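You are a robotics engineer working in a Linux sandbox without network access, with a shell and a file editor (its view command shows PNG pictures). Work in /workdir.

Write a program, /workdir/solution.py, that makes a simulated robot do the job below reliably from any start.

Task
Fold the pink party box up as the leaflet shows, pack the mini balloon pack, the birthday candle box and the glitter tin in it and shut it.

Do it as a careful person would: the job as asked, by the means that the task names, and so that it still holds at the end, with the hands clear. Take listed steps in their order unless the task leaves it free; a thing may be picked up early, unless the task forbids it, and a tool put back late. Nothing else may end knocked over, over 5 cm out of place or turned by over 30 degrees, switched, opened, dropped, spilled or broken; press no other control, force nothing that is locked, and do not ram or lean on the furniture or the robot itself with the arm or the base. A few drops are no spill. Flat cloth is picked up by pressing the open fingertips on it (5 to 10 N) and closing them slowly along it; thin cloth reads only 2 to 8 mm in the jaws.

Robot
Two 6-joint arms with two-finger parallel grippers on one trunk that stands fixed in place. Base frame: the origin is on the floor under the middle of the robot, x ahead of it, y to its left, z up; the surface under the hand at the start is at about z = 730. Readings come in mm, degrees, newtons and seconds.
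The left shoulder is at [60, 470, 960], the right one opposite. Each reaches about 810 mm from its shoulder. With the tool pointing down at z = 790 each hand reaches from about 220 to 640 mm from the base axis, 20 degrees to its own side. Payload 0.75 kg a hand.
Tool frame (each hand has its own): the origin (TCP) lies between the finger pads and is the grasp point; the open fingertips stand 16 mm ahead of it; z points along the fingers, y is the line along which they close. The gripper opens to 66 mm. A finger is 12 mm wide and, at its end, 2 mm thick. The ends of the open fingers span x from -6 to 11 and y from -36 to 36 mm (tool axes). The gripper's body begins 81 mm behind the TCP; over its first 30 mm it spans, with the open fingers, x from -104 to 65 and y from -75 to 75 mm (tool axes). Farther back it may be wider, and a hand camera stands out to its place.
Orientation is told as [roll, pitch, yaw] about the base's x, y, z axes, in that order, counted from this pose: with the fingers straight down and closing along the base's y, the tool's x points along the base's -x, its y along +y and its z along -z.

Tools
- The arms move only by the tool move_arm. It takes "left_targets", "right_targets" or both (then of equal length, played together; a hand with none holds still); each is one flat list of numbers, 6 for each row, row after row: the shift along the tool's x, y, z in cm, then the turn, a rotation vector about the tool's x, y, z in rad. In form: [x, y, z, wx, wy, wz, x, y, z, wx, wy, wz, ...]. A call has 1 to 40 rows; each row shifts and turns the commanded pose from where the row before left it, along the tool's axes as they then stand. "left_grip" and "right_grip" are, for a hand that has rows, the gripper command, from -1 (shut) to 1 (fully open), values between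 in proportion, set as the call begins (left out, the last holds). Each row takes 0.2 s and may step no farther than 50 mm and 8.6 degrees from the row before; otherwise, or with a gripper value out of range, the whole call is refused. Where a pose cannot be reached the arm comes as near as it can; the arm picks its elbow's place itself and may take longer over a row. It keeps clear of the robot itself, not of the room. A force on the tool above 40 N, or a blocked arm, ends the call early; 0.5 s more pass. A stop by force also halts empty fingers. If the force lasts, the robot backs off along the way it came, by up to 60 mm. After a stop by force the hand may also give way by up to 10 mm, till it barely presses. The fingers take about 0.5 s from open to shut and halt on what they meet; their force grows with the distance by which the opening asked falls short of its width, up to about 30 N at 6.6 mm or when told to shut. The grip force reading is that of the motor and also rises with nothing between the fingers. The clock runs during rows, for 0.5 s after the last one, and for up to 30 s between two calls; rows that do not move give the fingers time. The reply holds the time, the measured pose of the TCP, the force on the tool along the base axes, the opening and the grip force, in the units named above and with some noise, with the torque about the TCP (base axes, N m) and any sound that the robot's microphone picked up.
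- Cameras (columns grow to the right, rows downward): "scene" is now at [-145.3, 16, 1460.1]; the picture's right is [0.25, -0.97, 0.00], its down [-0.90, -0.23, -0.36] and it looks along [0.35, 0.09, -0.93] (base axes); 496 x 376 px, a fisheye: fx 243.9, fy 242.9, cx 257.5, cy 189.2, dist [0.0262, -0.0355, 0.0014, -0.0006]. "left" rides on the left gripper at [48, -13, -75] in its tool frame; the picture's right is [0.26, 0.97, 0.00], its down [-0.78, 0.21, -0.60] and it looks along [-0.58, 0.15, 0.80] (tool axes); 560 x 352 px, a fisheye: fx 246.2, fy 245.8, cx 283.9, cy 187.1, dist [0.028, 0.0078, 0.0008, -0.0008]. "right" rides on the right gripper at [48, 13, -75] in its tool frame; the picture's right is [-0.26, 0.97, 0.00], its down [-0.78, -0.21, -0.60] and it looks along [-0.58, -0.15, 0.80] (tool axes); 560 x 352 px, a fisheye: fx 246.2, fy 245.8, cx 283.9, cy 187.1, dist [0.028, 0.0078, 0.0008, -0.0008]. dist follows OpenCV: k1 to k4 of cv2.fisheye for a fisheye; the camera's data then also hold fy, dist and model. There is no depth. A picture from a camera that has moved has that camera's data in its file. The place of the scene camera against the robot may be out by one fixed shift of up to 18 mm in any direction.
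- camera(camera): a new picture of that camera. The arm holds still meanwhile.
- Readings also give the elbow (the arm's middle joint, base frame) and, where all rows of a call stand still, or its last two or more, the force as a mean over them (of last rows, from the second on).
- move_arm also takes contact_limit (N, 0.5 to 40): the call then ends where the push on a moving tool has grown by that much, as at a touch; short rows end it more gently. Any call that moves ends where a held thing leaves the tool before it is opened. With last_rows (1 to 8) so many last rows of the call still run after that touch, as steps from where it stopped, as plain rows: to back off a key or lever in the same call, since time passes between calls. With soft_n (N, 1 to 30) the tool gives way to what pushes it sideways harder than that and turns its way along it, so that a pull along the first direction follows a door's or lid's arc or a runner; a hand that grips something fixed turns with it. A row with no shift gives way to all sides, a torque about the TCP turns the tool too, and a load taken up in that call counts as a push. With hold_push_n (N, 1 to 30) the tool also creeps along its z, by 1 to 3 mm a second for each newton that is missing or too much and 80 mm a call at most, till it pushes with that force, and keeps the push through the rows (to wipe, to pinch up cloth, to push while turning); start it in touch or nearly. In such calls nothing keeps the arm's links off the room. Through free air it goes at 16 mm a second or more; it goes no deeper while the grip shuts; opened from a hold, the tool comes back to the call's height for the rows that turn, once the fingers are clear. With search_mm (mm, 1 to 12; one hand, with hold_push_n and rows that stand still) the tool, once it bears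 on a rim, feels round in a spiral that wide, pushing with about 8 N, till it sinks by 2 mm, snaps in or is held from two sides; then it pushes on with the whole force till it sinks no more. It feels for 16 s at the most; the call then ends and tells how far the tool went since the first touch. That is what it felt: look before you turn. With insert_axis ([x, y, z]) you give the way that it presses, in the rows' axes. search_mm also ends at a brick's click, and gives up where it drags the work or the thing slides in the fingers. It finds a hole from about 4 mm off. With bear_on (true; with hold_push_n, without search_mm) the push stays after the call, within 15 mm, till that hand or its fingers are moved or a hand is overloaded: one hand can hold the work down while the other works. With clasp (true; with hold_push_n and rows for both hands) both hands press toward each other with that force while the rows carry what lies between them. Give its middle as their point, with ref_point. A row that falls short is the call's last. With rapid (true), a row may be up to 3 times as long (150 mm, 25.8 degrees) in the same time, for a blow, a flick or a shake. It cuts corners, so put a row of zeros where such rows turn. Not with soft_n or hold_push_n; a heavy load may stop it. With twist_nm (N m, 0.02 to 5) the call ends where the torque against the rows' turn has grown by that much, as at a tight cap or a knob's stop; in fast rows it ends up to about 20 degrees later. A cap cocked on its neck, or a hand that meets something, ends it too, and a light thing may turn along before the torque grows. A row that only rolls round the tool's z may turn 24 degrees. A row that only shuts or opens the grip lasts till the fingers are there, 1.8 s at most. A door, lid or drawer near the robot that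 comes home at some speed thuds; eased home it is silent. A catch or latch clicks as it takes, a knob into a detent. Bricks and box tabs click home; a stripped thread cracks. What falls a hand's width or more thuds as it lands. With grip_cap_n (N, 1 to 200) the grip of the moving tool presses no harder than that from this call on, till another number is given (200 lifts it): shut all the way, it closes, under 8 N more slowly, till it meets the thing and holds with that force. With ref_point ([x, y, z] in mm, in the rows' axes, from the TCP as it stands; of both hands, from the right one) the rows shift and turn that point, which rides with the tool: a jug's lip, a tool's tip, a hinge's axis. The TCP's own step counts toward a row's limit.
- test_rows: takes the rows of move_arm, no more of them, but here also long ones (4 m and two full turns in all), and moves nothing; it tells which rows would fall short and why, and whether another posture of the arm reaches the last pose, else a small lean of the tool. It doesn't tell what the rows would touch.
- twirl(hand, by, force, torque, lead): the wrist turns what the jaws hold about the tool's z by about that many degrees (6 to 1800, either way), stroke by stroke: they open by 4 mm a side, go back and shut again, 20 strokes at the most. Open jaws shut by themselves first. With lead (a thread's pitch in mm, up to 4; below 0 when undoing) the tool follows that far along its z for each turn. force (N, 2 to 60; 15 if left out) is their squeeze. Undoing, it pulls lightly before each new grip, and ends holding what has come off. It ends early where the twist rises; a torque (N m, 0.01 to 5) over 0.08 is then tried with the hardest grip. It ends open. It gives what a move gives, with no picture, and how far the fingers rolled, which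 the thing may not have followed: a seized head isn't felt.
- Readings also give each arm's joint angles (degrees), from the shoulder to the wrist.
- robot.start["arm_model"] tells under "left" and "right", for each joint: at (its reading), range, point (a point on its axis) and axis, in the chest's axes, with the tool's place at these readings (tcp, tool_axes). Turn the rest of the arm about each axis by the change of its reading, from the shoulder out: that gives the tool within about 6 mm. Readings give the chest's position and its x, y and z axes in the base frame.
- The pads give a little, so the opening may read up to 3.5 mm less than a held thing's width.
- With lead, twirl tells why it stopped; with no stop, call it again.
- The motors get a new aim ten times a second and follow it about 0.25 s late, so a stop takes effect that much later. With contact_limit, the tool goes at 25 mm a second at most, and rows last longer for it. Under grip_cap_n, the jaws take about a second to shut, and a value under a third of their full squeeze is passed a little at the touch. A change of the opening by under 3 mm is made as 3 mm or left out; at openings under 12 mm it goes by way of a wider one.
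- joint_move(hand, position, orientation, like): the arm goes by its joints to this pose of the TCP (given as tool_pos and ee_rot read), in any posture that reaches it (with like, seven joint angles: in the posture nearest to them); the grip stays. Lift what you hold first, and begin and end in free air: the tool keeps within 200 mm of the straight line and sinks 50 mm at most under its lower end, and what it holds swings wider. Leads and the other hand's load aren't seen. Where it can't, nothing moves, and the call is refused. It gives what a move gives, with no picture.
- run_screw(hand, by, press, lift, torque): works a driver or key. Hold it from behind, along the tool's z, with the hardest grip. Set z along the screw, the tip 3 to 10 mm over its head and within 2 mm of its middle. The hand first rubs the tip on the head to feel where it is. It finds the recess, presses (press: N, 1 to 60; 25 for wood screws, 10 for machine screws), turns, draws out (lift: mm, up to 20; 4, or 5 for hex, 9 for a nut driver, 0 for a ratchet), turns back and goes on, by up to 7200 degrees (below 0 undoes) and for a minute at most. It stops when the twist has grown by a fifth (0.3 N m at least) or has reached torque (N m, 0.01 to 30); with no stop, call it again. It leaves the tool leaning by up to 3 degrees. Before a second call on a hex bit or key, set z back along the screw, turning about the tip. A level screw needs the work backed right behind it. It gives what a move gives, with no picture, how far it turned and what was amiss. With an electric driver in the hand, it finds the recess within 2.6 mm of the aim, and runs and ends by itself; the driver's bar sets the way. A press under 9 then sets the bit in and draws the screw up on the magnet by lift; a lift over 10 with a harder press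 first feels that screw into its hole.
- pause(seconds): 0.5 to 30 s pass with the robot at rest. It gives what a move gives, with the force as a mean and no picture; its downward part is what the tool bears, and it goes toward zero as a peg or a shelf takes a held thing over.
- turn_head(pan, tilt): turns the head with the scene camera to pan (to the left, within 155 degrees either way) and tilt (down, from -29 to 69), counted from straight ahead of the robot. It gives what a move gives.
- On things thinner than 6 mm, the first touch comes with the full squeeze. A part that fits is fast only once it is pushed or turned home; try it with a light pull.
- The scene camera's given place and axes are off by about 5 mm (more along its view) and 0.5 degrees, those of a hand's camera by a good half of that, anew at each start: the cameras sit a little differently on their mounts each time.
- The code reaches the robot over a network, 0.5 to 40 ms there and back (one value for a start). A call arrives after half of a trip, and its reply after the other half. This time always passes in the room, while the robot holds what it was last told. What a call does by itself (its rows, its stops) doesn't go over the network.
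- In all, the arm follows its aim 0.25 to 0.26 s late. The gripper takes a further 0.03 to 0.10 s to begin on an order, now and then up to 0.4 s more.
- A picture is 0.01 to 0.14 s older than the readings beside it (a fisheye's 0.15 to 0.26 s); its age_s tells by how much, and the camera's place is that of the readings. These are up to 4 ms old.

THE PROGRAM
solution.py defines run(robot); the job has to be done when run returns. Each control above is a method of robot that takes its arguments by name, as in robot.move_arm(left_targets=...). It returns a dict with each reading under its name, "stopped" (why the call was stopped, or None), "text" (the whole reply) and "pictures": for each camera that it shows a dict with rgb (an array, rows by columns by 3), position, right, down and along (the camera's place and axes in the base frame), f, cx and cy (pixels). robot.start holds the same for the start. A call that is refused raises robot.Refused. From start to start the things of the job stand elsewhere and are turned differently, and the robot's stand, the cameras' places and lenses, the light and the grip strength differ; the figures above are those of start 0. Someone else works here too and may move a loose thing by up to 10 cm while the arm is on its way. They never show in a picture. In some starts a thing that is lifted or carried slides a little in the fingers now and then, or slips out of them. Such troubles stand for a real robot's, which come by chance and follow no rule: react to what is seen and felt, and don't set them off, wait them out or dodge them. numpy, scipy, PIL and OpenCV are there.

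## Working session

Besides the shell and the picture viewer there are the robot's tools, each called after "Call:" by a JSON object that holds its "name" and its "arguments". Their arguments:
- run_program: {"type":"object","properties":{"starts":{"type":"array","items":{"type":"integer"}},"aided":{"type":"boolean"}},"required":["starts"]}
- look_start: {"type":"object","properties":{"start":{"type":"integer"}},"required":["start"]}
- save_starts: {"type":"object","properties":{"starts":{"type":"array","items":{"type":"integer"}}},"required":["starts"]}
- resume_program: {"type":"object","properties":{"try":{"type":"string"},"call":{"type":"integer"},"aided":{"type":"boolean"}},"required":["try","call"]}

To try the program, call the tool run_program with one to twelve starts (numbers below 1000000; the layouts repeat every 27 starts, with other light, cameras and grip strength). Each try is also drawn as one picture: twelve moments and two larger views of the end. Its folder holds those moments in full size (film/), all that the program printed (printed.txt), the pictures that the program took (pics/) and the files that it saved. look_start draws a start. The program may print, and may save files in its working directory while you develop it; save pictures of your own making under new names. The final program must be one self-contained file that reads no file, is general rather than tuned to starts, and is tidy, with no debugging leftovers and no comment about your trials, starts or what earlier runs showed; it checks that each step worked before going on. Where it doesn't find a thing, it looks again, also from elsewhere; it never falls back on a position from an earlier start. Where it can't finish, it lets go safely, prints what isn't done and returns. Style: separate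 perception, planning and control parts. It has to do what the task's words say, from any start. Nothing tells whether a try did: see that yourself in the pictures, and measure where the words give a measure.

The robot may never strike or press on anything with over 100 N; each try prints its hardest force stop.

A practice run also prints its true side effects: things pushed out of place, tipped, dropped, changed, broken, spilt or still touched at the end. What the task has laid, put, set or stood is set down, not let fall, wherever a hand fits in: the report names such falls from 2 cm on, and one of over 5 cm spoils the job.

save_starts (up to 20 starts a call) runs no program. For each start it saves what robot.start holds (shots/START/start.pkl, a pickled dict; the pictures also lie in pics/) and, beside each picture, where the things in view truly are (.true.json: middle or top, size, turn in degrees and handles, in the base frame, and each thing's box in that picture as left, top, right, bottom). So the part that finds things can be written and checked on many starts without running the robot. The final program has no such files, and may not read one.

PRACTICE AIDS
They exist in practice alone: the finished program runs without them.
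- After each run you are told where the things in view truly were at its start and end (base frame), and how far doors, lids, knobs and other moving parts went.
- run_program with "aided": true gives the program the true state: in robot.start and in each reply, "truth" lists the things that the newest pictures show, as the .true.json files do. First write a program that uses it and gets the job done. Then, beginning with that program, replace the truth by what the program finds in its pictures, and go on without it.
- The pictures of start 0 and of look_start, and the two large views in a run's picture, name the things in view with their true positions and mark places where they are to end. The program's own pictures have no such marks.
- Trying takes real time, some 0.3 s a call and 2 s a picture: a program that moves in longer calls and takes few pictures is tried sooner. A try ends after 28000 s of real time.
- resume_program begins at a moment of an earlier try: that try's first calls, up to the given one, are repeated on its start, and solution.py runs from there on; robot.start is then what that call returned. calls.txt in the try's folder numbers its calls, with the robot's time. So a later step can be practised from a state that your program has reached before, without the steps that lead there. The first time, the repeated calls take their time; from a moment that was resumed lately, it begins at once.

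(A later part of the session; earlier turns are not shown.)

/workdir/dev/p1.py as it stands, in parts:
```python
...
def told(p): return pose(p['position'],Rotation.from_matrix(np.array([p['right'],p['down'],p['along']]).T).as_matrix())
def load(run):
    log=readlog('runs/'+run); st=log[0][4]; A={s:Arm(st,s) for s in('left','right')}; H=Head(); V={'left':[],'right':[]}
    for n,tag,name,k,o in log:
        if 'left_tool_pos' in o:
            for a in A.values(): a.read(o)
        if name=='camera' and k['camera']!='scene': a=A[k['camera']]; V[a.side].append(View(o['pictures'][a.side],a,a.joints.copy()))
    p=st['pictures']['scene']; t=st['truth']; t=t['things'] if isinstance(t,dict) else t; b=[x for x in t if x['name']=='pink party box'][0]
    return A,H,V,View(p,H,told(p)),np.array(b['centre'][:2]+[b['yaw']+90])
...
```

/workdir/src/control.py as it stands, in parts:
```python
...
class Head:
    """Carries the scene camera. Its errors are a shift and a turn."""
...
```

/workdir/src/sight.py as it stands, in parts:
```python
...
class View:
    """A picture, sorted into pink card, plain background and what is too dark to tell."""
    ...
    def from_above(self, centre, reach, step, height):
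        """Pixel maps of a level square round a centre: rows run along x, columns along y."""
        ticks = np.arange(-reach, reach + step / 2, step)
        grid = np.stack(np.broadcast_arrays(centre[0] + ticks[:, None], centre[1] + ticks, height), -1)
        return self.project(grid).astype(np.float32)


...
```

```bash
cd /workdir && cat src/steps.py
```

```text
from control import *
from plan import *

# ---------------------------------------------------------------------------
# The job, step by step
# ---------------------------------------------------------------------------

WORKPLACE = np.array([350.0, 158.0, 0.0])
PACKING_PLACE = np.array([335.0, 106.0, 43.0])
CLOSING_PLACE = np.array([315.0, 105.0, 0.0])
SETTING_TIME = 8.0


class Job(Body):

    def note(self, label, arm, *names):
        pass

    def wait(self, seconds):
        self.take(self.robot.pause(seconds=seconds))

    def arm_at(self, side):
        return self.left if side == LEFT else self.right

    def let_go(self, arm, gap=44, distance=70):
        here = arm.goal
        self.let_up(arm, [here, here, backed(here, distance)], gap=gap, grip_cap_n=200)

    def park(self, arm):
        where = [330, 330, 1010] if arm is self.left else [330, -150, 1000]
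        self.swing(arm, hand_pose(where, -Z, -X))

    def lever(self, name, along, camera, top):
        """Raises a flap: the jaws squeeze between its edge and the card inside its crease, and the hand rolls."""
        arm, panel, axes = self.left, PANELS[name], self.box.frame[:3, :3]
        start = np.radians(self.box.angles[name])
        stance, inset, span = lever_stance(self.box, name, along, camera)
        inner = -np.sign(stance[:3, 1] @ axes @ panel.out)
        self.swing(arm, raised(stance, 45 + panel.length * np.sin(start)), gap=OPENING, grip_cap_n=200)
        self.press(arm, stance, 20)
        arm.aim, arm.trim[:], arm.push_point = arm.joints.copy(), 0, np.array([1.2, inner * 32, 0])
        self.move(arm, [pose(axes @ panel.out * ((65.3 - span) / 2 + 1)) @ arm.goal], gap=0, grip_cap_n=13, still=6)
        hand, tip = arm.hand, np.array([1.2, inner * arm.gap / 2, 0])
        arm.aim, arm.trim[:], arm.push_point = arm.joints.copy(), 0, tip

        def at(roll):
            shift = inner * inset * (np.cos(start) - np.cos(start + np.radians(1.1 * roll))) / 2
            return hinge(apply(hand, tip), axes @ panel.axis, roll) @ hand @ pose([0, shift, 0])
        if start < 0.15:
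            self.move(arm, [at(1.1)], still=1)
        self.move(arm, [at(r) for r in np.linspace(0, top, 11)[1:]], spin=40, still=2 if start < 0.15 else 18, grip_cap_n=10)
        self.move(arm, [at(top - r) for r in (6, 12, 18)], spin=40)
        self.let_up(arm, [raised(arm.goal, h) for h in (6, 14, 60)], gap=OPENING, grip_cap_n=200)
        self.look({name: 0.6 * (np.degrees(start) + 1.1 * top) - 8})
        self.note("lever", arm, name, "left inner wall")

    def raise_front_wall(self):
        """Pinches the wall and folds it far over, so that it springs back to about upright. Keeps hold of it."""
        arm = self.left
        grip = wall_grip(self.box, 85)
        overhang = max(0, PANELS["front wall"].length * np.cos(np.radians(self.box.angles["front wall"])) - 24)
        open_grip = pose(-overhang * self.box.frame[:3, 0]) @ grip
        self.swing(arm, raised(open_grip, 70), gap=OPENING)
        self.move(arm, [raised(open_grip, -1), raised(grip, -1)])
        self.move(arm, [grip], gap=0, grip_cap_n=200, still=3)
        self.move(arm, [wall_grip(self.box, a) for a in np.linspace(85, 141, 8)[1:]], spin=25)
        self.wait(SETTING_TIME)
        self.move(arm, [wall_grip(self.box, a) for a in np.linspace(141, 85, 8)[1:]], spin=25)
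        self.box = self.box.folded({"front wall": 82})
        self.note("front", arm, "front wall")

    def hand_over(self):
        """The left hand lifts the front of the blank and the right one takes it by its right flap."""
        left, right, start, angles = self.left, self.right, self.box.place, self.box.angles

        def lifted(f):
            place = start + (np.array([340, 150, 0]) - start) * np.clip(1.4 * f - 0.4, 0, 1)
            return Box(*place, angles, pitched(255, -30 * min(1, 1.5 * f)))
        self.move(left, [wall_grip(lifted(f), 85) for f in np.linspace(0, 1, 9)[1:]], speed=70, spin=20)
        self.box = lifted(1)
        grip = flap_grip(self.box, RIGHT, 132)
        self.swing(right, backed(grip, 110), gap=56)
        self.move(right, [grip])
        self.grip(right, 0, still=3)
        self.note("flap", right, "right outer wall")
        self.let_go(left, 40, 110)

    def hold_out(self, box):
        """The right hand carries the blank to that pose; it rolls a little, since the blank droops."""
        hold = flap_grip(box, RIGHT, 132)
        self.move(self.right, [hinge(hold[:3, 3], box.frame[:3, 0], 4.5) @ hold], spin=25)
        self.box = box

    def crease_flap(self, side):
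        """Bends a side flap up at the first crease of the wall's top, which then gives way before the second."""
        arm, name, box = self.arm_at(side), SIDE_NAME[side], self.box
        grip = flap_grip(box, side, 141)
        self.move(arm, [grip])
        self.grip(arm, 0, still=3)
        self.note("grip", arm)
        bent = [hinge(apply(grip, 3 * Z), side * box.frame[:3, 0], a) @ grip for a in np.linspace(0, 104, 12)]
        self.move(arm, bent[1:], spin=35, speed=150)
        self.move(arm, bent[-2:4:-1], spin=35)
        self.let_go(arm, 40)
        self.box = box.folded({name + " wall top": 46})
        self.note("crease", arm, name + " wall top", name + " inner wall", name + " outer wall")

    def crease_left_flap(self):
        self.hold_out(Box(350, 25, 0, self.box.angles, pitched(-5, 5, 165)))
        self.swing(self.left, backed(flap_grip(self.box, LEFT, 141), 90), gap=60)
        self.crease_flap(LEFT)

    def take_back_wall(self):
        """The right hand holds the blank out and the left one takes it by its back wall."""
        left = self.left
        box = Box(330, 60, 22, self.box.angles, pitched(-5, 22, 190))
        grip = back_grip(box)
        self.swing(left, raised(backed(grip, 130), 30), gap=56)
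        self.hold_out(box)
        self.move(left, [backed(grip, 90), grip])
        self.grip(left, 0, still=3)
        self.note("back", left, "back wall")

    def crease_right_flap(self):
        self.grip(self.right, 20)
        self.crease_flap(RIGHT)
        self.park(self.right)

    def raise_back_wall(self):
        """Sets the blank down by its back wall and folds that far over."""
        arm, landing, folding = self.left, np.array([335.0, 170, 18]), np.array([362.0, 205, 6])

        def at(angle, place, height=1.0):
            return raised(back_grip(Box(*place, {"back wall": angle})), height)
        self.move(arm, [at(36, landing - [18, 0, 0], 62)], speed=90)
        self.move(arm, [at(38, landing - [5, 0, 0], 30), at(44, landing, 3)], speed=50)
        self.move(arm, [at(a, landing + (folding - landing) * min(1, (a - 44) / 60))
                        for a in np.linspace(44, 138, 16)[1:]], spin=25)
        self.wait(SETTING_TIME)
        self.move(arm, [at(a, folding) for a in np.linspace(138, 86, 8)[1:]], spin=25)
        self.move(arm, [at(84, WORKPLACE)], speed=70)
        self.let_go(arm, 40)
        self.box = Box(*WORKPLACE, self.box.angles)
        self.look({"back wall": 78})
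        self.note("back", arm, "back wall", "front wall")

    def hold(self, side):
        """That side's hand holds the blank down on the table."""
        arm, stance = self.arm_at(side), hold_down(self.box, side)
        self.swing(arm, backed(stance, 90), gap=60)
        height = self.press(arm, stance, 20)
        self.note("hold %.1f" % height, arm)

    def fold_ear(self, side, end):
        arm, name = self.arm_at(side), f"{SIDE_NAME[side]} {end} ear"
        start = ear_push(self.box, side, end, 0, away=EAR_GAP[end] / 2 - 3)
        self.swing(arm, pose(side * 42 * self.box.frame[:3, 1] + 26 * Z) @ start, gap=EAR_GAP[end])
        self.move(arm, [start])
        self.move(arm, [ear_push(self.box, side, end, a) for a in np.linspace(0, 143, 16)[1:]], speed=60)
        self.wait(SETTING_TIME)
        path = [ear_push(self.box, side, end, a, away=1) for a in np.linspace(143, 72, 6)[1:]]
        self.move(arm, path + [raised(path[-1], 60)], speed=80)
        self.look({name: 84})
        self.note("off", arm, name, end + " wall")

    def release(self, arm):
        self.let_up(arm, [backed(arm.hand, 12), backed(arm.hand, 90)])

    def tow(self, arm, place):
        """Slides the box by the wall that the hand holds."""
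        moved = Box(*place, self.box.angles)
        self.move(arm, [moved.frame @ inverse(self.box.frame) @ arm.goal], speed=70)
        self.box = moved

    def raise_side(self, side, slide=0.0):
        """Takes the side flap by its inner wall and draws the outer wall up, while the other hand slides the box."""
        arm, name, box = self.arm_at(side), SIDE_NAME[side], self.box
        names = name + " outer wall", name + " wall top", name + " inner wall"
        first, last = ((0, 88), (84, 28)) if side == LEFT else ((0, 60), (76, 20))
        grip = side_grip(box, side, *first)
        edge = apply(box.frames()[names[2]], [-14, side * 197, CARD / 2])
        start = pose(edge - apply(grip, -20 * Z)) @ grip
        self.swing(arm, backed(start, 60), gap=40)
        self.move(arm, [start, grip], speed=70)
        self.grip(arm, 0, still=3)
        self.note("grip", arm, *names)
        shift = slide * box.frame[:3, 1]
        way = [pose(t * shift) @ side_grip(box, side, *(np.array(first) + t * np.subtract(last, first)))
               for t in np.linspace(0, 1, 10)[1:]]
        self.move(arm, way, speed=60, partner=pose(shift) @ self.other(arm).goal if slide else None)
        box = self.box = Box(*(box.place + shift), box.angles)
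        self.note("up", arm, *names)
        self.wait(SETTING_TIME / 2)
        self.move(arm, [side_grip(box, side, 62, 32), side_grip(box, side, 48, 36)], speed=60)
        self.let_go(arm, 30, 45)
        self.look({names[0]: 44, names[1]: 38})
        self.note("off", arm, *names)

    def hold_ridge(self, side, lean=18):
        arm, stance = self.arm_at(side), ridge_hold(self.box, side, lean)
        self.swing(arm, backed(stance, 50), gap=50)
        height = self.press(arm, stance, 16)
        self.note("ridge %.1f" % height, arm, SIDE_NAME[side] + " wall top", "front wall", "back wall")

    def draw_ears(self, side):
        """Two fingers bear on the ears' top edges and draw them together, which holds both long walls upright."""
        arm, name = self.arm_at(side), SIDE_NAME[side]
        walls = np.array([self.box.angles["front wall"], self.box.angles["back wall"]])
        stance, gap = ear_draw(self.box, side, *walls)
        self.swing(arm, raised(backed(stance, 50), 30), gap=gap)
        self.move(arm, [raised(stance, 14)])
        self.press(arm, stance, 6)
        for part in (0.33, 0.67, 1):
            stance, gap = ear_draw(self.box, side, *(walls + part * (96 - walls)))
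            arm.push = -(6 + 6 * part) * Z
            self.move(arm, [stance])
            self.grip(arm, gap, still=1)
        self.look({"front wall": 90, "back wall": 90})
        self.note("draw", arm, "front wall", "back wall", name + " front ear", name + " back ear")

    def roll_side(self, side):
        """Pushes the flap over the ears, then squeezes it till its tab locks. Keeps hold of the wall."""
        arm, name, box = self.arm_at(side), SIDE_NAME[side], self.box
        names = name + " outer wall", name + " wall top", name + " inner wall"
        rest = [box.angles[n] for n in names]
        start = roll_push(box, side, rest, 42, 58, away=20)
        self.move(arm, [raised(start, 40), start], gap=58)
        states = np.vstack([np.linspace(rest, (87, 55, 0), 5)[1:], np.linspace((87, 55, 0), (89, 94, 20), 6)[1:]])
        self.move(arm, [roll_push(box, side, angles, 42, 58) for angles in states], speed=60)
        self.note("sweep", arm, *names, "back wall", "front wall")
        for fold in (128, 141, 152):
            gap = 10 + 44 * np.sin(np.radians(fold))
            self.move(arm, [roll_push(box, side, (90, 96, fold - 96), 44, gap, -4)], gap=gap)
        self.move(arm, [wall_squeeze(box, side, 18, 26, -5)], gap=0, still=3, grip_cap_n=20)
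        self.note("jam", arm, *names)
        self.move(arm, [wall_squeeze(box, side, 18, gap, lean) for gap, lean in ((21, 2), (14, 8))], spin=12, still=2)
        self.note("roll", arm, *names)
        self.lock_tab(side)
        self.note("lock", arm, *names)
        self.box = box.folded(dict(zip(names, (90, 81, 99))))

    def lock_tab(self, side):
        """Rolling the shut jaws inward draws the inner wall down along the outer one, till the tab clicks."""
        arm, box = self.arm_at(side), self.box
        self.heard = ""
        for height in (18, 14, 10):
            self.move(arm, [wall_squeeze(box, side, height, 9.5, -9)], spin=12, still=1, grip_cap_n=20)
            if "click" in self.heard:
                break
            self.move(arm, [wall_squeeze(box, side, height - 7, 9.5, -6)], speed=10, still=1, grip_cap_n=12)
            if "click" in self.heard:
                break
            self.move(arm, [wall_squeeze(box, side, height - 4, 9.5, 5)], spin=15, grip_cap_n=5)
        else:
            raise Trouble(f"the {SIDE_NAME[side]} tab does not lock")
        self.move(arm, [wall_squeeze(box, side, arm.hand[2, 3] - TABLE, 9.5, 0)], spin=15, grip_cap_n=200)

    def shift_box(self, place):
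        """The left hand takes the box by its left wall and slides it. Keeps hold of it."""
        arm, grip = self.left, wall_pinch(self.box, LEFT)
        self.swing(arm, raised(grip, 50), gap=36)
        self.move(arm, [grip])
        self.grip(arm, 0, still=3)
        self.note("pinch", arm)
        self.tow(arm, place)

    def plan_grasp(self, name, frame, spot):
        """The hand's poses for taking a thing and for setting it down, with the arm as little stretched as may be."""
        arm, choices = self.right, []
        for pitch in (18, 22, 26, 30, 34):
            place = goods_grip(spot, pitch)
            for spin in np.arange(0, 360, 20) if name == "glitter tin" else (0, 180, -8, 8, 172, 188):
                pick = goods_grip(frame @ pose(rotation=turn(Z, spin)), pitch)
                q, end = arm.joints_for(pick), arm.joints_for(place)
                if q is None or end is None or arm.joints_for(raised(pick, 80), q) is None:
                    continue
                crooked = 0 if name == "glitter tin" else abs(wrap(spin, 180))
                tight = max(0, 10 - room_left(apply(pick, PALM)))
                cost = pitch + crooked + 3 * tight + 2 * max(0, 42 - q[2]) + abs(q[5] - end[5]) / 60
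                choices.append((cost, pick, place))
        if not choices:
            raise Trouble(f"the {name} is out of reach")
        return min(choices, key=lambda choice: choice[0])[1:]

    def pack(self, name, level):
        arm, width = self.right, GOODS[name][1]
        pick, place = self.plan_grasp(name, self.find(name), self.box.frame @ pose([5, 0, level]))
        self.swing(arm, raised(pick, 55), gap=min(OPENING, width + 22))
        self.glide(arm, raised(pick, 20))
        self.move(arm, [pick], speed=40)
        self.grip(arm, 0, still=5, grip_cap_n=14)
        self.note("pick", arm)
        self.move(arm, [raised(pick, 80)])
        self.swing(arm, raised(place, 90 - level))
        self.glide(arm, raised(place, 60 - level))
        self.move(arm, [raised(place, 0.5)], speed=50)
        self.note("place", arm)
        self.grip(arm, width + 9, still=2, grip_cap_n=200)
        self.move(arm, [raised(place, 85 - level)])

    def bend_flap(self, name, side, top, slope):
        """Pinches a flap of the lid by its corner and turns it about its crease."""
        arm, box = self.arm_at(side), self.box
        grip = corner_grip(box, name, side, 0, slope)
        self.swing(arm, backed(grip, 55), gap=30)
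        self.move(arm, [grip], speed=70)
        self.grip(arm, 0, still=3, grip_cap_n=200)
        self.note("grip", arm, name)
        self.move(arm, [corner_grip(box, name, side, a, slope) for a in np.linspace(0, top, 9)[1:]], spin=30, still=5)
        self.note("bent", arm, name, "lid")
        rest = 0.59 * top - 8
        self.move(arm, [corner_grip(box, name, side, a, slope) for a in np.linspace(top, rest, 5)[1:]], spin=40)
        self.let_go(arm, 20, 45)
        self.look({name: rest})
        self.note("off", arm, name, "lid")

    def crimp_flap(self, name, side, top, slope):
        """Folds a bent flap nearly flat on the lid, so that it springs back to a little over square."""
        arm, box = self.arm_at(side), self.box
        start = box.angles[name] - 8
        self.swing(arm, backed(crimp_grip(box, name, side, start, 38, slope), 40), gap=38)
        self.move(arm, [crimp_grip(box, name, side, a, 38, slope) for a in np.linspace(start, 128, 8)], speed=50)
        self.note("push", arm, name, "lid")
        for angle in (145, top):
            gap = 1.5 + 34 * np.sin(np.radians(angle))
            self.move(arm, [crimp_grip(box, name, side, angle, gap, slope)], gap=gap, still=2, grip_cap_n=15)
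        self.wait(SETTING_TIME)
        self.note("crimp", arm, name, "lid")
        self.move(arm, [crimp_grip(box, name, side, 135, 40, slope)], gap=40, grip_cap_n=200)
        path = [crimp_grip(box, name, side, a, 40, slope) for a in (115, 95)]
        self.move(arm, path + [backed(path[-1], 50)])
        self.look({name: 0.63 * (top - 7.6)})
        self.note("off", arm, name, "lid")

    def shut_lid(self):
        """One finger pushes the lid down while the other holds the tuck flap in, till that is behind the front wall."""
        arm, box = self.left, self.box
        names = "lid", "tuck flap"
        span = np.linalg.norm(np.subtract(*lid_span(box, 0, TUCKED)))
        lid, tuck = box.angles["lid"], box.angles["tuck flap"] - 10
        start = lid_hand(box, lid, tuck, span, -1)
        self.swing(arm, raised(start, 50), gap=span)
        self.move(arm, [start], speed=60)
        for states in (np.linspace((lid, tuck), (6, 80), 5)[1:], [(10, 95), (16, 107), (24, TUCKED)], [(34, TUCKED), (44, TUCKED)], [(50, TUCKED), (57, TUCKED)], [(63, TUCKED), (70, TUCKED)]):
            self.move(arm, [lid_hand(box, *state, span, -1) for state in states], speed=50)
            self.note("at %d %d" % tuple(states[-1]), arm, *names)
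        self.move(arm, [lid_hand(box, 74, TUCKED, 50, 1)], gap=50)
        self.move(arm, [lid_hand(box, 77, TUCKED, OPENING, 1)], gap=OPENING)
        self.note("open", arm, *names)
        self.move(arm, [lid_hand(box, a, TUCKED, OPENING, 1) for a in (83, 90)], speed=30)
        self.note("down", arm, *names)
        arm.push = -8 * Z
        self.grip(arm, OPENING)
        self.note("press", arm, *names)
        self.wait(SETTING_TIME)
        self.let_up(arm, [raised(arm.goal, 15), raised(arm.goal, 80)], speed=40)
        self.note("off", arm, *names)
```

```bash
cd /workdir && cat dev/job.py dev/base.py dev/v1.py dev/p4.py dev/p1.py dry.sh solution.py; sed -n 1,101p dev/exp.py
```

```text
"""Job with start-9 calibration and the true state"""
import sys; sys.path[:0]=['/workdir/dev','/workdir/src']
from rig import *
from steps import *
from opt import envd
class Dev(Job):
    def __init__(s,robot,place=None,run=None,**ang):
        s.dry=isinstance(robot,Fake); s.T={}; super().__init__(Logged(robot)); s.true=None; s.worst={}; s.n=0; s.now=0
        for a in(s.left,s.right): a.errors=np.array(CAL[a.side],float)
        s.truth(robot.start if s.dry else s.robot.camera(camera='scene')); s.box=s.true
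        if s.dry and place: s.box=s.true=Box(*place,{k.replace('_',' '):v for k,v in ang.items()})
        elif run and not s.dry: s.restore(run,robot.start['t'])
        elif ang: s.box=s.true=s.true.folded({k.replace('_',' '):v for k,v in ang.items() if k.replace('_',' ') not in s.T}); s.shot('scene'); s.box=s.true
    KEYS=('command','command_known','aim','lead','trim','push','push_point')
    states={}; watch=False
    def keep(s):
        import pickle,copy
        s.states[s.now]=copy.deepcopy(([{k:getattr(a,k) for k in s.KEYS} for a in(s.left,s.right)],(s.box.place,s.box.angles,s.box.tilt),s.true.angles)); pickle.dump(s.states,open('states.pkl','wb'))
    def restore(s,run,t):
        import pickle
        S=pickle.load(open('/workdir/runs/%s/states.pkl'%run,'rb')); k=min(S,key=lambda k:abs(k-t)); assert abs(k-t)<.5,(t,list(S))
        for a,d in zip((s.left,s.right),S[k][0]): a.__dict__.update(d)
        s.box=Box(*S[k][1][0],*S[k][1][1:]); s.true=s.true.folded({n:v for n,v in S[k][2].items() if n not in s.T})
    def truth(s,o):
        if 'truth' not in o or (s.dry and s.true): return
        t=o['truth']; t=t['things'] if isinstance(t,dict) else t
        s.G={**getattr(s,'G',{}),**{x['name']:x for x in t}}
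        s.T={x['name'].replace('pink party ','').replace('box ',''):x for x in t}
        ang=dict(s.true.angles) if s.true else {}; ang.update({n:x['now'] for n,x in s.T.items() if n in PANELS})
        p=s.T['box']['centre'][:2]+[s.T['box']['yaw']+90] if 'box' in s.T else s.true.place
        N=[n for n in s.T if n in PANELS and 'ear' not in n and 'wing' not in n]
        def res(x):
            F=Box(*x,ang).frames(); return np.concatenate([(apply(F[n],PANELS[n].crease)-s.T[n]['pivot'])[:2] for n in N]+[(x-p)*[1,1,.5]])
        s.true=Box(*least_squares(res,np.array(p,float)).x,ang)
    def take(s,o):
        super().take(o); s.truth(o); s.now=o.get('t',0); s.n+=1; t=o.get('text','')
        if o.get('stopped'): print('STOP',o['stopped'][:110])
        for w in('click','thud','crack','out of reach'):
            if w in t: print('HEARD',t[max(0,t.find(w)-40):t.find(w)+100].replace('\n',' '))
        return o
    def shot(s,cam):
        o=s.robot.camera(camera=cam); s.truth(o); s.now=o.get('t',s.now); A={a.side:a for a in(s.left,s.right)}
        s.robot.note('shot',cam=cam,hands={n:a.hand for n,a in A.items()},cams={n:a.camera_at(a.joints) for n,a in A.items()},gaps={n:a.gap for n,a in A.items()},joints={n:a.joints for n,a in A.items()},box=(s.true.place,s.true.angles))
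    def look(s,expected={}):
        s.box=s.box.folded(expected)
        if s.dry: return
        s.shot('scene'); s.box=Box(*s.true.place,{**s.box.angles,**{n:x['now'] for n,x in s.T.items() if n in PANELS}})
    FULL={'balloon pack':'mini balloon pack','candle box':'birthday candle box','glitter tin':'glitter tin'}
    def find(s,name):
        if not s.dry: s.shot('scene')
        x=s.G[s.FULL[name]]; return pose([*x['centre'][:2],x['foot_top_z'][0]],turn(Z,x['yaw']+90))
    def press(s,a,c,f,point=(0,0,0)):
        if not s.dry: return super().press(a,c,f,point)
        s.move(a,[c]); return 0
    def glide(s,a,t,away=9*Z,**k):
        return s.move(a,[t],**k) if s.dry else super().glide(a,t,away,**k)
    def play(s,a,path,gap=None,**k):
        if s.dry:
            o=s.right if a is s.left else s.left; g=a.gap if gap is None else gap
            for q in list(path)[::2]:
                e=envd(a,q,g); W=clear.cloud(a,q,g)
                for n,v in zip(('stand','plat','board','arms','q5','lim'),e+[clear.between(a,q,g,o,o.aim,o.gap),abs(q[4]),min((q-a.chain.limits[:,0]).min(),(a.chain.limits[:,1]-q).min())]):
                    s.worst[n]=min(v,s.worst.get(n,999))
                if s.watch:
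                    for k2,v in clear.clearance(s.box,a.hand_at(q),g,15,('table','platform')).items(): k2=k2[0]+'/'+short(k2[1]); s.worst[k2]=min(v,s.worst.get(k2,99))
        return super().play(a,path,gap=gap,**k)
    def swing(s,a,t,**k):
        import control,time
        if not s.dry: return super().swing(a,t,**k)
        P=[]; old=s.play; s.play=lambda a,path,**kk:(P.extend(path),old(a,path,**kk))[1]; t0=time.time(); r=super().swing(a,t,**k); del s.play
        T=cKDTree(box_points(s.box)); s.worst['swing']=min(s.worst.get('swing',99),min(T.query(arm_points(a,q,a.gap))[0].min() for q in P)); return r
    def note(s,lab,a,*names):
        if s.dry:
            print(lab,a.side[0],' '.join('%s %.0f'%kv for kv in s.worst.items() if kv[1]<30)); s.worst={}; return
        s.shot('scene'); T=dict(s.T)
        for c in(a.side,'left' if a.side=='right' else 'right'):
            if any(n not in T for n in names): s.shot(c); T.update(s.T)
        s.T=T; s.keep()
        B=s.true.frame; h=inverse(B)@a.hand; f=lambda v,p=0:'['+' '.join('%.*f'%(p,x) for x in v)+']'
        print('%.0fs'%s.now,lab,f(h[:3,3]),'e',f(B[:3,:3].T@(a.hand-a.goal)[:3,3]),'g%.1f'%a.gap,'F',f(B[:3,:3].T@a.force),' '.join('%s=%.0f%s'%(short(n),s.true.angles[n],'' if n in s.T else '?') for n in names),f(s.true.place),'t%s'%s.T.get('box',{}).get('tilt'))
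import numpy as np, pickle
from scipy.spatial.transform import Rotation as Ro
R0=np.diag([-1.,1,-1])
def rot(rpy): return Ro.from_euler('xyz',rpy,degrees=True).as_matrix()@R0
def rpy(R): return Ro.from_matrix(R@R0).as_euler('xyz',degrees=True)
def Rx(a): return Ro.from_euler('x',a,degrees=True).as_matrix()
def Ry(a): return Ro.from_euler('y',a,degrees=True).as_matrix()
def Rz(a): return Ro.from_euler('z',a,degrees=True).as_matrix()
class Logged:
    """Wraps the robot, keeps every call and reply in log.pkl"""
    def __init__(s,robot):
        s._r=robot; s.start=robot.start; s.Refused=robot.Refused; s.f=open('log.pkl','wb'); s.tag=''; s.n=0
        s._put('start',{},robot.start)
    def _put(s,name,k,o):
        o=dict(o)
        pickle.dump((s.n,s.tag,name,k,o),s.f); s.f.flush(); s.n+=1
    def note(s,name,**k):
        pickle.dump((s.n-1,s.tag,'note:'+name,k,{}),s.f); s.f.flush()
    def __getattr__(s,name):
        def call(**k):
            o=getattr(s._r,name)(**k); s._put(name,k,o); return o
        return call
def readlog(path):
    out=[]
    with open(path+'/log.pkl','rb') as f:
        while True:
            try: out.append(pickle.load(f))
            except EOFError: return out
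class Arm:
    def __init__(s,robot,side):
        s.r=robot;s.side=side
        s.p=np.array(robot.start[side+'_tool_pos'],float); s.R=rot(robot.start[side+'_ee_rot'])
    def go(s,p,R=None,step=30,still=0,**k):
        p=np.array(p,float); R=s.R if R is None else R
        rv=Ro.from_matrix(s.R.T@R).as_rotvec()
        n=int(max(1,np.ceil(np.linalg.norm(p-s.p)/step),np.ceil(np.linalg.norm(rv)/0.14)))
        rows=[];Rc=s.R.copy()
        for i in range(n):
            rows+=list(Rc.T@(p-s.p)/n/10)+list(rv/n)
            Rc=Rc@Ro.from_rotvec(rv/n).as_matrix()
        rows+=[0]*6*still
        if 'grip' in k: k[s.side+'_grip']=k.pop('grip')
        o=s.r.move_arm(**{s.side+'_targets':[float(x) for x in rows]},**k)
        s.p=p;s.R=R
        s.r.note('cmd',side=s.side,p=p,R=R)
        return o
from job import *
import pickle
def chain(g):
    L,R=g.left,g.right
    g.park(R); g.lever('front wall',30,Y,57); g.lever('front wall',30,Y,52); g.raise_front_wall(); g.hand_over(); g.crease_left_flap(); g.take_back_wall(); g.crease_right_flap(); g.raise_back_wall()
    g.hold(LEFT); g.fold_ear(RIGHT,'back'); g.fold_ear(RIGHT,'front'); g.release(L); g.hold(RIGHT); g.fold_ear(LEFT,'front'); g.fold_ear(LEFT,'back'); g.raise_side(LEFT); g.release(R); g.draw_ears(RIGHT)
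    g.lock_tab=lambda s:None; g.roll_side(LEFT); g.let_up(R,[raised(R.hand,12),raised(backed(R.hand,60),40)],gap=30); g.tow(L,(318,185,0)); g.raise_side(RIGHT,-80); g.let_go(L,36,70); g.hold_ridge(LEFT); g.roll_side(RIGHT); g.let_go(R,28,70); g.release(L)
    g.park(R); g.shift_box(PACKING_PLACE); g.let_go(L,30,60); g.park(L); lv=3
    for n in GOODS: g.pack(n,lv); lv+=GOODS[n][2]
    g.park(R); g.shift_box(CLOSING_PLACE); g.let_go(L,30,60); g.hold_ridge(LEFT,35); g.bend_flap('tuck flap',RIGHT,88,16); g.bend_flap('right lid wing',RIGHT,75,32); g.crimp_flap('right lid wing',RIGHT,160,70)
    g.release(L); g.hold_ridge(RIGHT,35); g.bend_flap('left lid wing',LEFT,75,26); g.crimp_flap('left lid wing',LEFT,160,66); g.shut_lid(); g.release(R)
if __name__=='__main__':
    import os; os.chdir('/tmp/dry')
    g=Dev(Fake(9)); W={'left':[],'right':[]}; old=g.note
    def note(lab,a,*n): W[a.side].append(a.aim.copy()); old(lab,a,*n)
    g.note=note; chain(g); pickle.dump(W,open('/workdir/dev/work.pkl','wb'))
from p1 import *
FULL={'balloon pack':'mini balloon pack','candle box':'birthday candle box','glitter tin':'glitter tin'}
for i in range(27):
    st=pickle.load(open(f'shots/{i}/start.pkl','rb')); p=st['pictures']['scene']; H=Head(); S=View(p,H,told(p))
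    T={t['name']:t for c in('scene','left','right') for t in json.load(open(f'shots/{i}/pics/000_{c}.true.json'))['things']}; t=T['pink party box']; true=np.array(t['centre'][:2]+[t['yaw']+90])
    b=search_table(S,Box(350,220,0),160,range(-48,49,4)); b,_=fit_outline([S],b,doubt_of(b,10),(20,10,4)); d=b.place-true; o=''; t0=time.time()
    for n,f in FULL.items():
        top=spot_goods([S],n,np.array([410,-140,755.]),240); F=None if top is None else fit_goods([S],n,top,[739])
        o+=' None' if F is None else ' %s'%np.r_[F[:2,3]-d[:2]-T[f]['centre'][:2],wrap(heading(F)-T[f]['yaw']-90,180)*(n[0]!='g')].round()
    print(i,o,'%.1f'%(time.time()-t0))
log=readlog('runs/072_start9'); print([list(o) for n,tag,name,k,o in log if name=='camera'][0], [o['pictures']['scene']['position'] for n,tag,name,k,o in log if name=='camera'][:4])
import sys; sys.path[:0]=['/workdir/dev','/workdir/src']
from exp import *
from sight import *
import time,pickle,json
def told(p): return pose(p['position'],Rotation.from_matrix(np.array([p['right'],p['down'],p['along']]).T).as_matrix())
def load(run):
    log=readlog('runs/'+run); st=log[0][4]; A={s:Arm(st,s) for s in('left','right')}; H=Head(); V={'left':[],'right':[]}
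    for n,tag,name,k,o in log:
        if 'left_tool_pos' in o:
            for a in A.values(): a.read(o)
        if name=='camera' and k['camera']!='scene': a=A[k['camera']]; V[a.side].append(View(o['pictures'][a.side],a,a.joints.copy()))
    p=st['pictures']['scene']; t=st['truth']; t=t['things'] if isinstance(t,dict) else t; b=[x for x in t if x['name']=='pink party box'][0]
    return A,H,V,View(p,H,told(p)),np.array(b['centre'][:2]+[b['yaw']+90])
def draw(v,box,reach=4):
    im=v.rgb[...,::-1].astype(np.uint8).copy(); im[v.ground]=im[v.ground]*[1,1,.7]; im=cv2.resize(im,None,fx=2,fy=2,interpolation=cv2.INTER_CUBIC)
    for u in v.project(rim_in_room(box,v.camera()[:3,3])[0]): cv2.circle(im,tuple(np.int32((u*2+.5)*16).tolist()),10,(255,0,0),-1,shift=4)
    pa,P,S,m=outline_misfit(v,box,reach)
    for u,e in zip(v.project(P),m): cv2.circle(im,tuple(np.int32((u*2+.5)*16).tolist()),20,(0,255,0) if abs(e)<1 else (0,0,255),-1,shift=4)
    return im
if __name__=='__main__':
  np.set_printoptions(precision=2)
  for run in('006_start9','006_start13'):
    A,H,V,S,true=load(run); t0=time.time()
    b=search_table(S,Box(350,220,0),160,range(-48,49,4)); print(true,b.place,time.time()-t0)
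    b,_=fit_outline([S],b,doubt_of(b,10),(20,10,4)); print(b.place)
    views=[S]+V['left']+V['right']; t0=time.time()
    b,sd=fit_outline(views,b,doubt_of(b,30),(45,35,25,15,8,5,4,3),[A['left'],A['right'],H]); print(b.place,time.time()-t0)
    print(A['left'].errors,A['right'].errors,H.errors,sd[22:],sep='\n')
    print(np.round([np.median(abs(outline_misfit(v,b,4)[3])) for v in views],2))
    R=[outline_misfit(v,b,4) for v in views[1:]]; pa,P,Sl,m=[np.concatenate(x) for x in zip(*R)]; mm=m/np.linalg.norm(Sl,axis=1)
    print({n[:12]:round(float(np.median(mm[pa==i])),2) for i,n in enumerate(NAMES) if (pa==i).any()}, 'scene',np.median(outline_misfit(S,b,4)[3]))
  cv2.imwrite('v/a.png',np.vstack([draw(views[i],b) for i in(5,45)]))
#!/bin/bash
mkdir -p /tmp/dry; cd /tmp/dry; python3 -c "
import sys; sys.path.insert(0,'/workdir/dev')
import exp,runpy
f=exp.Fake(${1:-9}); runpy.run_path('/workdir/solution.py')['run'](f)
for k,q in f.qs.items():
    if q: print(k,exp.np.min(q,0),exp.np.max(q,0),'max step',abs(exp.np.diff(q,axis=0)).max(0) if len(q)>1 else '')
"
import sys; sys.path.insert(0,'/workdir/dev')
from job import *
A={'front_wall':89,'back_wall':89,'tuck_flap':41}
for s in('left','right'): A.update({s+'_outer_wall':90,s+'_wall_top':79,s+'_inner_wall':101,s+'_front_ear':90,s+'_back_ear':90})
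def run(robot):
    g=Dev(robot,(318,103,0),'070_start9',**A); L,R=g.left,g.right
    if g.dry: g.hold_ridge(LEFT,35); g.swing(R,backed(corner_grip(g.box,'tuck flap',RIGHT,41,16),45)); g.watch=True
    g.bend_flap('right lid wing',RIGHT,75,32); g.crimp_flap('right lid wing',RIGHT,160,70)
    g.release(L); g.look(); g.hold_ridge(RIGHT,35); g.look()
    g.bend_flap('left lid wing',LEFT,75,26); g.crimp_flap('left lid wing',LEFT,160,66)
    g.shut_lid(); g.release(R); g.wait(5); g.note('end',L,'lid','tuck flap')
"""development helpers: calibrated rig for start 9"""
import sys; sys.path[:0]=['/workdir/dev','/workdir/src']
from base import Logged, readlog
from control import *
np.set_printoptions(suppress=True,linewidth=200,precision=1)
CAL={'left':[.38,.06,.22,-.58,1.5,3.23,7.33,.96,1.16,-2.33,1.37,3.64,.24,-.03,-.03],'right':[-.3,-.38,.25,.75,-.84,2.5,-4.68,-1.68,.61,-.48,1.21,-1.64,-.3,0,0]}
class Rig:
    def __init__(s,robot):
        s.robot=robot=Logged(robot); s.arms={}
        for side in('left','right'):
            a=s.arms[side]=Arm(robot.start,side); a.errors=np.array(CAL[side],float)
        s.L,s.R=s.arms['left'],s.arms['right']; s.T={}; s.take(robot.start)
    def sync(s,a):
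        p=a.reading[:3,3]+[0,0,3]; r=to_rpy(a.reading[:3,:3]); o=s.robot.joint_move(hand=a.side,position=p.tolist(),orientation=r.tolist()); s.take(o); a.resync(); a.command=pose(p,from_rpy(r))
    def take(s,o):
        if 'left_tool_pos' in o:
            for a in s.arms.values(): a.read(o)
        if 'truth' in o:
            t=o['truth']; t=t['things'] if isinstance(t,dict) else t
            s.T={x['name'].replace('pink party ','').replace('box ',''):x for x in t}
    def move(s,paths,grip={},speed=100,spin=35,still=0,**k):
        """paths: arm -> list of poses"""
        Q={}
        n=max(len(p) for p in paths.values()); cur={a:a.goal for a in paths}; q={a:a.aim for a in paths}
        for a in paths: Q[a]=[]
        for i in range(n):
            m=1
            for a,p in paths.items():
                d,an=gap_between(cur[a],p[min(i,len(p)-1)]); m=max(m,int(np.ceil(max(d/speed,an/spin)/ROW_TIME)))
            for a,p in paths.items():
                t=p[min(i,len(p)-1)]
                for j in range(1,m+1):
                    q[a]=a.joints_for(blend(cur[a],t,j/m),q[a])
                    if q[a] is None: raise Trouble('reach %s %d %s'%(a.side,i,t))
                    Q[a].append(q[a])
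                cur[a]=t
        for a in Q: Q[a]+=[Q[a][-1]]*still
        N=len(next(iter(Q.values())))
        for i in range(0,N,40):
            args=dict(k)
            for a in Q:
                args[a.side+'_targets']=[float(x) for qq in Q[a][i:i+40] for x in a.drive(qq)]
                if a in grip: args[a.side+'_grip']=float(np.clip(grip[a]/33-1,-1,1))
            o=s.robot.move_arm(**args); s.take(o)
            if o['stopped']:
                print('STOP',o['stopped'][:150])
                for a in Q: a.resync()
                return o
        return o
    def go(s,a,*poses,grip=None,**k): return s.move({a:list(poses)},{} if grip is None else {a:grip},**k)
    def shot(s,cam):
        o=s.robot.camera(camera=cam); s.take(o)
        s.robot.note('shot',cam=cam,hands={n:a.hand for n,a in s.arms.items()},cams={n:a.camera_at(a.joints) for n,a in s.arms.items()},gaps={n:a.gap for n,a in s.arms.items()})
        return o['pictures'][cam]
def down(p,yaw=0,tilt=0,toward=0):
    """hand pose: fingers down, turned by yaw, then leaned so that the fingers point toward that heading"""
    return pose(p,turn(turn(Z,toward+90)@X,-tilt)@turn(Z,yaw)@FINGERS_DOWN)
def jump(g,a,hand,like=None):
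    t=pose(-a.errors[6:9])@hand@inverse(TIP); q=a.chain.solve(t,(a.aim if like is None else np.array(like,float)))-a.errors[:6]; c=a.chain.forward(q-SAG*a.chain.load(q))
    o=g.robot.joint_move(hand=a.side,position=c[:3,3].tolist(),orientation=to_rpy(c[:3,:3]).tolist(),like=np.insert(q,2,0).tolist()); g.take(o); a.resync(); a.command=c; a.aim=q
    return q
class Fake:
    """kinematic stand-in for dry runs"""
    Refused=Exception
    def __init__(s,n=9):
        import pickle,json
        s.start=pickle.load(open('/workdir/shots/%d/start.pkl'%n,'rb')); s.o=dict(s.start,text=''); s.C={k:Chain(s.start,k) for k in('left','right')}
        T={t['name']:t for c in('scene','left','right') for t in json.load(open('/workdir/shots/%d/pics/000_%s.true.json'%(n,c)))['things']}; s.start['truth']=s.o['truth']=list(T.values())
        s.q={k:c.home.copy() for k,c in s.C.items()}; s.cmd={k:c.forward(c.home) for k,c in s.C.items()}; s.qs={k:[] for k in s.C}
    def upd(s,k):
        q=s.C[k].solve(s.cmd[k],s.q[k]); s.q[k]=s.q[k] if q is None else q; q=s.q[k]+SAG*s.C[k].load(s.q[k]); t=s.C[k].forward(q); s.qs[k].append(q)
        s.o[k+'_tool_pos']=t[:3,3].tolist(); s.o[k+'_ee_rot']=to_rpy(t[:3,:3]).tolist(); s.o[k+'_joint angles']=np.insert(q,2,0).tolist()
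    def move_arm(s,**a):
        for k in s.C:
            for r in np.reshape(a.get(k+'_targets',[]),(-1,6)):
                assert np.linalg.norm(r[:3])<=5*(3 if a.get('rapid') else 1) and np.degrees(np.linalg.norm(r[3:]))<=8.6*(3 if a.get('rapid') else 1),r
                s.cmd[k]=s.cmd[k]@pose(r[:3]*10,from_rotvec(np.degrees(r[3:]))); s.upd(k)
            if k+'_grip' in a: s.o[k+'_finger_gap']=(a[k+'_grip']+1)*33
        return dict(s.o)
    def joint_move(s,hand,position,orientation,like=None):
        s.cmd[hand]=pose(position,from_rpy(orientation))
        if like: s.q[hand]=np.array(like)[JOINTS]
        s.upd(hand); return dict(s.o)
    def camera(s,camera): return dict(s.o)
    def pause(s,seconds): return dict(s.o)
    def turn_head(s,**k): return dict(s.o)
def shots(run):
    out=[]
    for n,tag,name,k,o in readlog(run):
        if name=='camera': pic=o['pictures'][k['camera']]; last=o; num=n
        if name=='note:shot':
            c=dict(pic)
            if k['cam'] in k['cams']:
                t=k['cams'][k['cam']]; c['position']=t[:3,3]; c['right'],c['down'],c['along']=t[:3,:3].T
            c.update(k,truth=last.get('truth'),num=num,tag=tag); out.append(c)
    return out
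def boxframe(g):
    t=g.T['box']; return pose(t['centre'][:2]+[730],turn(Z,t['yaw']+90))
def show(g,B,a,lab,*names):
    h=inverse(B)@a.hand; t=g.T.get('box',{})
    print(lab,'tip',h[:3,3],'gap',a.gap,'F',B[:3,:3].T@a.force,'|',' '.join('%s=%s'%(n,g.T[n]['now'] if n in g.T else '?') for n in names),'|',t.get('centre'),t.get('yaw'),t.get('tilt'))
```

```bash
cd /workdir && cat > dev/p5.py <<'E'
from p1 import *
FULL={'balloon pack':'mini balloon pack','candle box':'birthday candle box','glitter tin':'glitter tin'}
ims=[]
for i in (0,3,5,9,11,13,14,20,26):
    st=pickle.load(open(f'shots/{i}/start.pkl','rb')); p=st['pictures']['scene']; H=Head(); S=View(p,H,told(p))
    T={t['name']:t for c in('scene','left','right') for t in json.load(open(f'shots/{i}/pics/000_{c}.true.json'))['things']}
    c=np.mean([T[f]['centre'] for f in FULL.values()],0)
    m=S.from_above(c,160,1.0,750)
    ims.append(cv2.remap(p['rgb'],m,None,cv2.INTER_CUBIC)[::-1,::-1,::-1])
cv2.imwrite('v/a.png',np.vstack([np.hstack(ims[i:i+3]) for i in(0,3,6)]))
E
python3 dev/p5.py; ls runs/067_start9/pics | head -40; cat shots/9/pics/000_right.true.json | head -c 1500
```

```text
261_scene.json
261_scene.png
262_scene.json
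262_scene.png
263_scene.json
263_scene.png
264_scene.json
264_scene.png
271_scene.json
271_scene.png
277_scene.json
277_scene.png
280_scene.json
280_scene.png
286_scene.json
286_scene.png
292_scene.json
292_scene.png
295_scene.json
295_scene.png
301_scene.json
301_scene.png
307_scene.json
307_scene.png
311_scene.json
311_scene.png
316_scene.json
316_scene.png
318_scene.json
318_scene.png
319_scene.json
319_scene.png
323_scene.json
323_scene.png
325_scene.json
325_scene.png
327_scene.json
327_scene.png
329_scene.json
329_scene.png
{"time_s": 0.0, "things": [{"name": "pink party box", "centre": [358.0, 220.0, 731.0], "size": [166.0, 103.0, 3.0], "yaw": -92.0, "tilt": 0, "foot_top_z": [730.0, 733.0], "box": [422, -10, 530, 101]}, {"name": "mini balloon pack", "centre": [347.0, -141.0, 747.0], "size": [56.0, 72.0, 16.0], "yaw": 90.0, "tilt": 0, "foot_top_z": [739.0, 755.0], "box": [259, 52, 309, 107]}, {"name": "pink party box inside", "top": [362.0, 220.0, 733.0], "size": [122.0, 76.0], "yaw": -92.0}, {"name": "birthday candle box", "centre": [517.0, -151.0, 747.0], "size": [40.0, 68.0, 16.0], "yaw": 83.0, "tilt": 0, "foot_top_z": [739.0, 755.0], "box": [293, 151, 319, 188]}, {"name": "glitter tin", "centre": [432.0, -146.0, 747.0], "size": [44.0, 44.0, 17.0], "yaw": 86.0, "tilt": 0, "foot_top_z": [739.0, 756.0], "box": [284, 114, 311, 142]}, {"name": "pink party box back wall", "centre": [437.0, 218.0, 731.0], "moves": "turns", "axis": [-0.03, -1.0, 0.0], "pivot": [410.0, 219.0, 731.0], "now": -0.0, "shut_open": [90.0, 0.0], "box": [436, 53, 515, 120]}, {"name": "pink party box right back ear", "centre": [433.0, 116.0, 731.0], "handles": [[429.0, 99.0, 731.0]], "moves": "turns", "axis": [-1.0, 0.03, 0.0], "pivot": [436.0, 138.0, 731.0], "now": 0.0, "shut_open": [90.0, 0.0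], "box": [419, 76, 449, 109]}, {"name": "pink party box front wall", "centre": [280.0, 222.0, 731.0], "moves": "turns", "axis": [0.03, 1.0, 0.0], "pivot": [307.0, 222.0, 731.0], "now": 0.0, "shut_open": [90.0, 0.0], "box": [420, -41, 5
```

View /workdir/v/a.png

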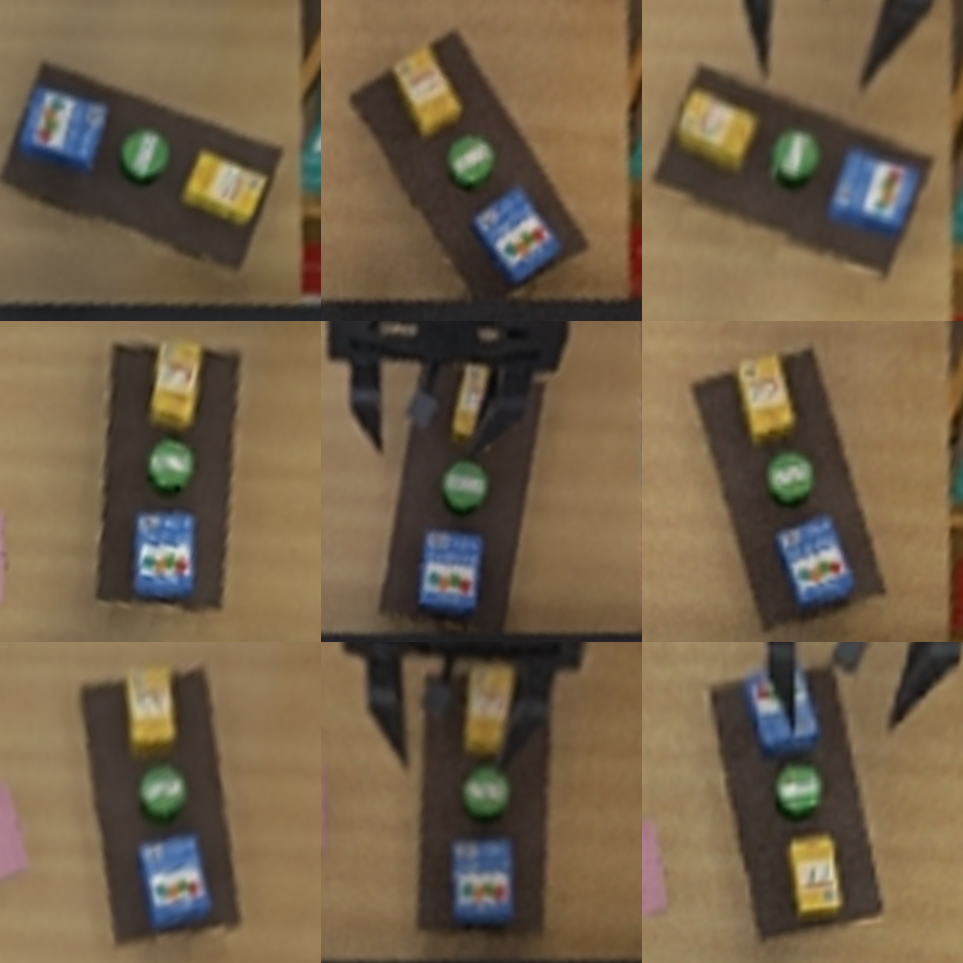

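```bash
cd /workdir && cat > dev/p6.py <<'E'
from p1 import *
FULL={'balloon pack':'mini balloon pack','candle box':'birthday candle box','glitter tin':'glitter tin'}
ims=[]
for i in (0,3,9,13,20,26):
    st=pickle.load(open(f'shots/{i}/start.pkl','rb')); p=st['pictures']['right']; ims.append(p['rgb'][...,::-1])
cv2.imwrite('v/a.png',np.vstack([np.hstack(ims[i:i+2]) for i in(0,2,4)]))
np.set_printoptions(precision=2)
for cam in('scene','right'):
  W=[];Yl=[]
  for i in range(27):
    st=pickle.load(open(f'shots/{i}/start.pkl','rb')); p=st['pictures'][cam]; v=View(p,Head(),told(p))
    T={t['name']:t for t in json.load(open(f'shots/{i}/pics/000_{cam}.true.json'))['things']}
    r,g,b=v.rgb.transpose(2,0,1); tot=r+g+b+40; y=(g-b)/tot
    wood=v.ground&(r>b+20)&(tot>200)
    if 'birthday candle box' not in T: continue
    l,t,rr,bt=T['birthday candle box']['box']; l,t=max(l,0),max(t,0)
    if y[t:bt,l:rr].size<50: continue
    W.append(np.percentile(y[wood],[50,95])); Yl.append(np.percentile(y[t:bt,l:rr],[75,95]))
  print(cam,np.c_[W,Yl].T)
E
python3 dev/p6.py
```

```text
scene [[0.08 0.08 0.1  0.08 0.08 0.08 0.07 0.07 0.08 0.09 0.09 0.06 0.07 0.08 0.07 0.08 0.11 0.09 0.08 0.07 0.08 0.07 0.09 0.08 0.08 0.07 0.09]
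 [0.17 0.17 0.17 0.17 0.17 0.17 0.16 0.16 0.17 0.17 0.16 0.15 0.17 0.17 0.16 0.17 0.18 0.17 0.17 0.16 0.17 0.16 0.16 0.17 0.16 0.16 0.17]
 [0.18 0.17 0.16 0.15 0.17 0.17 0.17 0.18 0.15 0.17 0.16 0.08 0.15 0.16 0.14 0.15 0.19 0.17 0.16 0.2  0.15 0.14 0.13 0.17 0.16 0.15 0.17]
 [0.22 0.22 0.2  0.2  0.23 0.2  0.21 0.22 0.21 0.2  0.21 0.15 0.19 0.2  0.2  0.18 0.23 0.22 0.2  0.23 0.19 0.19 0.18 0.2  0.2  0.19 0.2 ]]Traceback (most recent call last):
  File "/workdir/dev/p6.py", line 16, in <module>
    l,t,rr,bt=T['birthday candle box']['box']; l,t=max(l,0),max(t,0)
              ~~~~~~~~~~~~~~~~~~~~~~~~^^^^^^^
KeyError: 'box'
```

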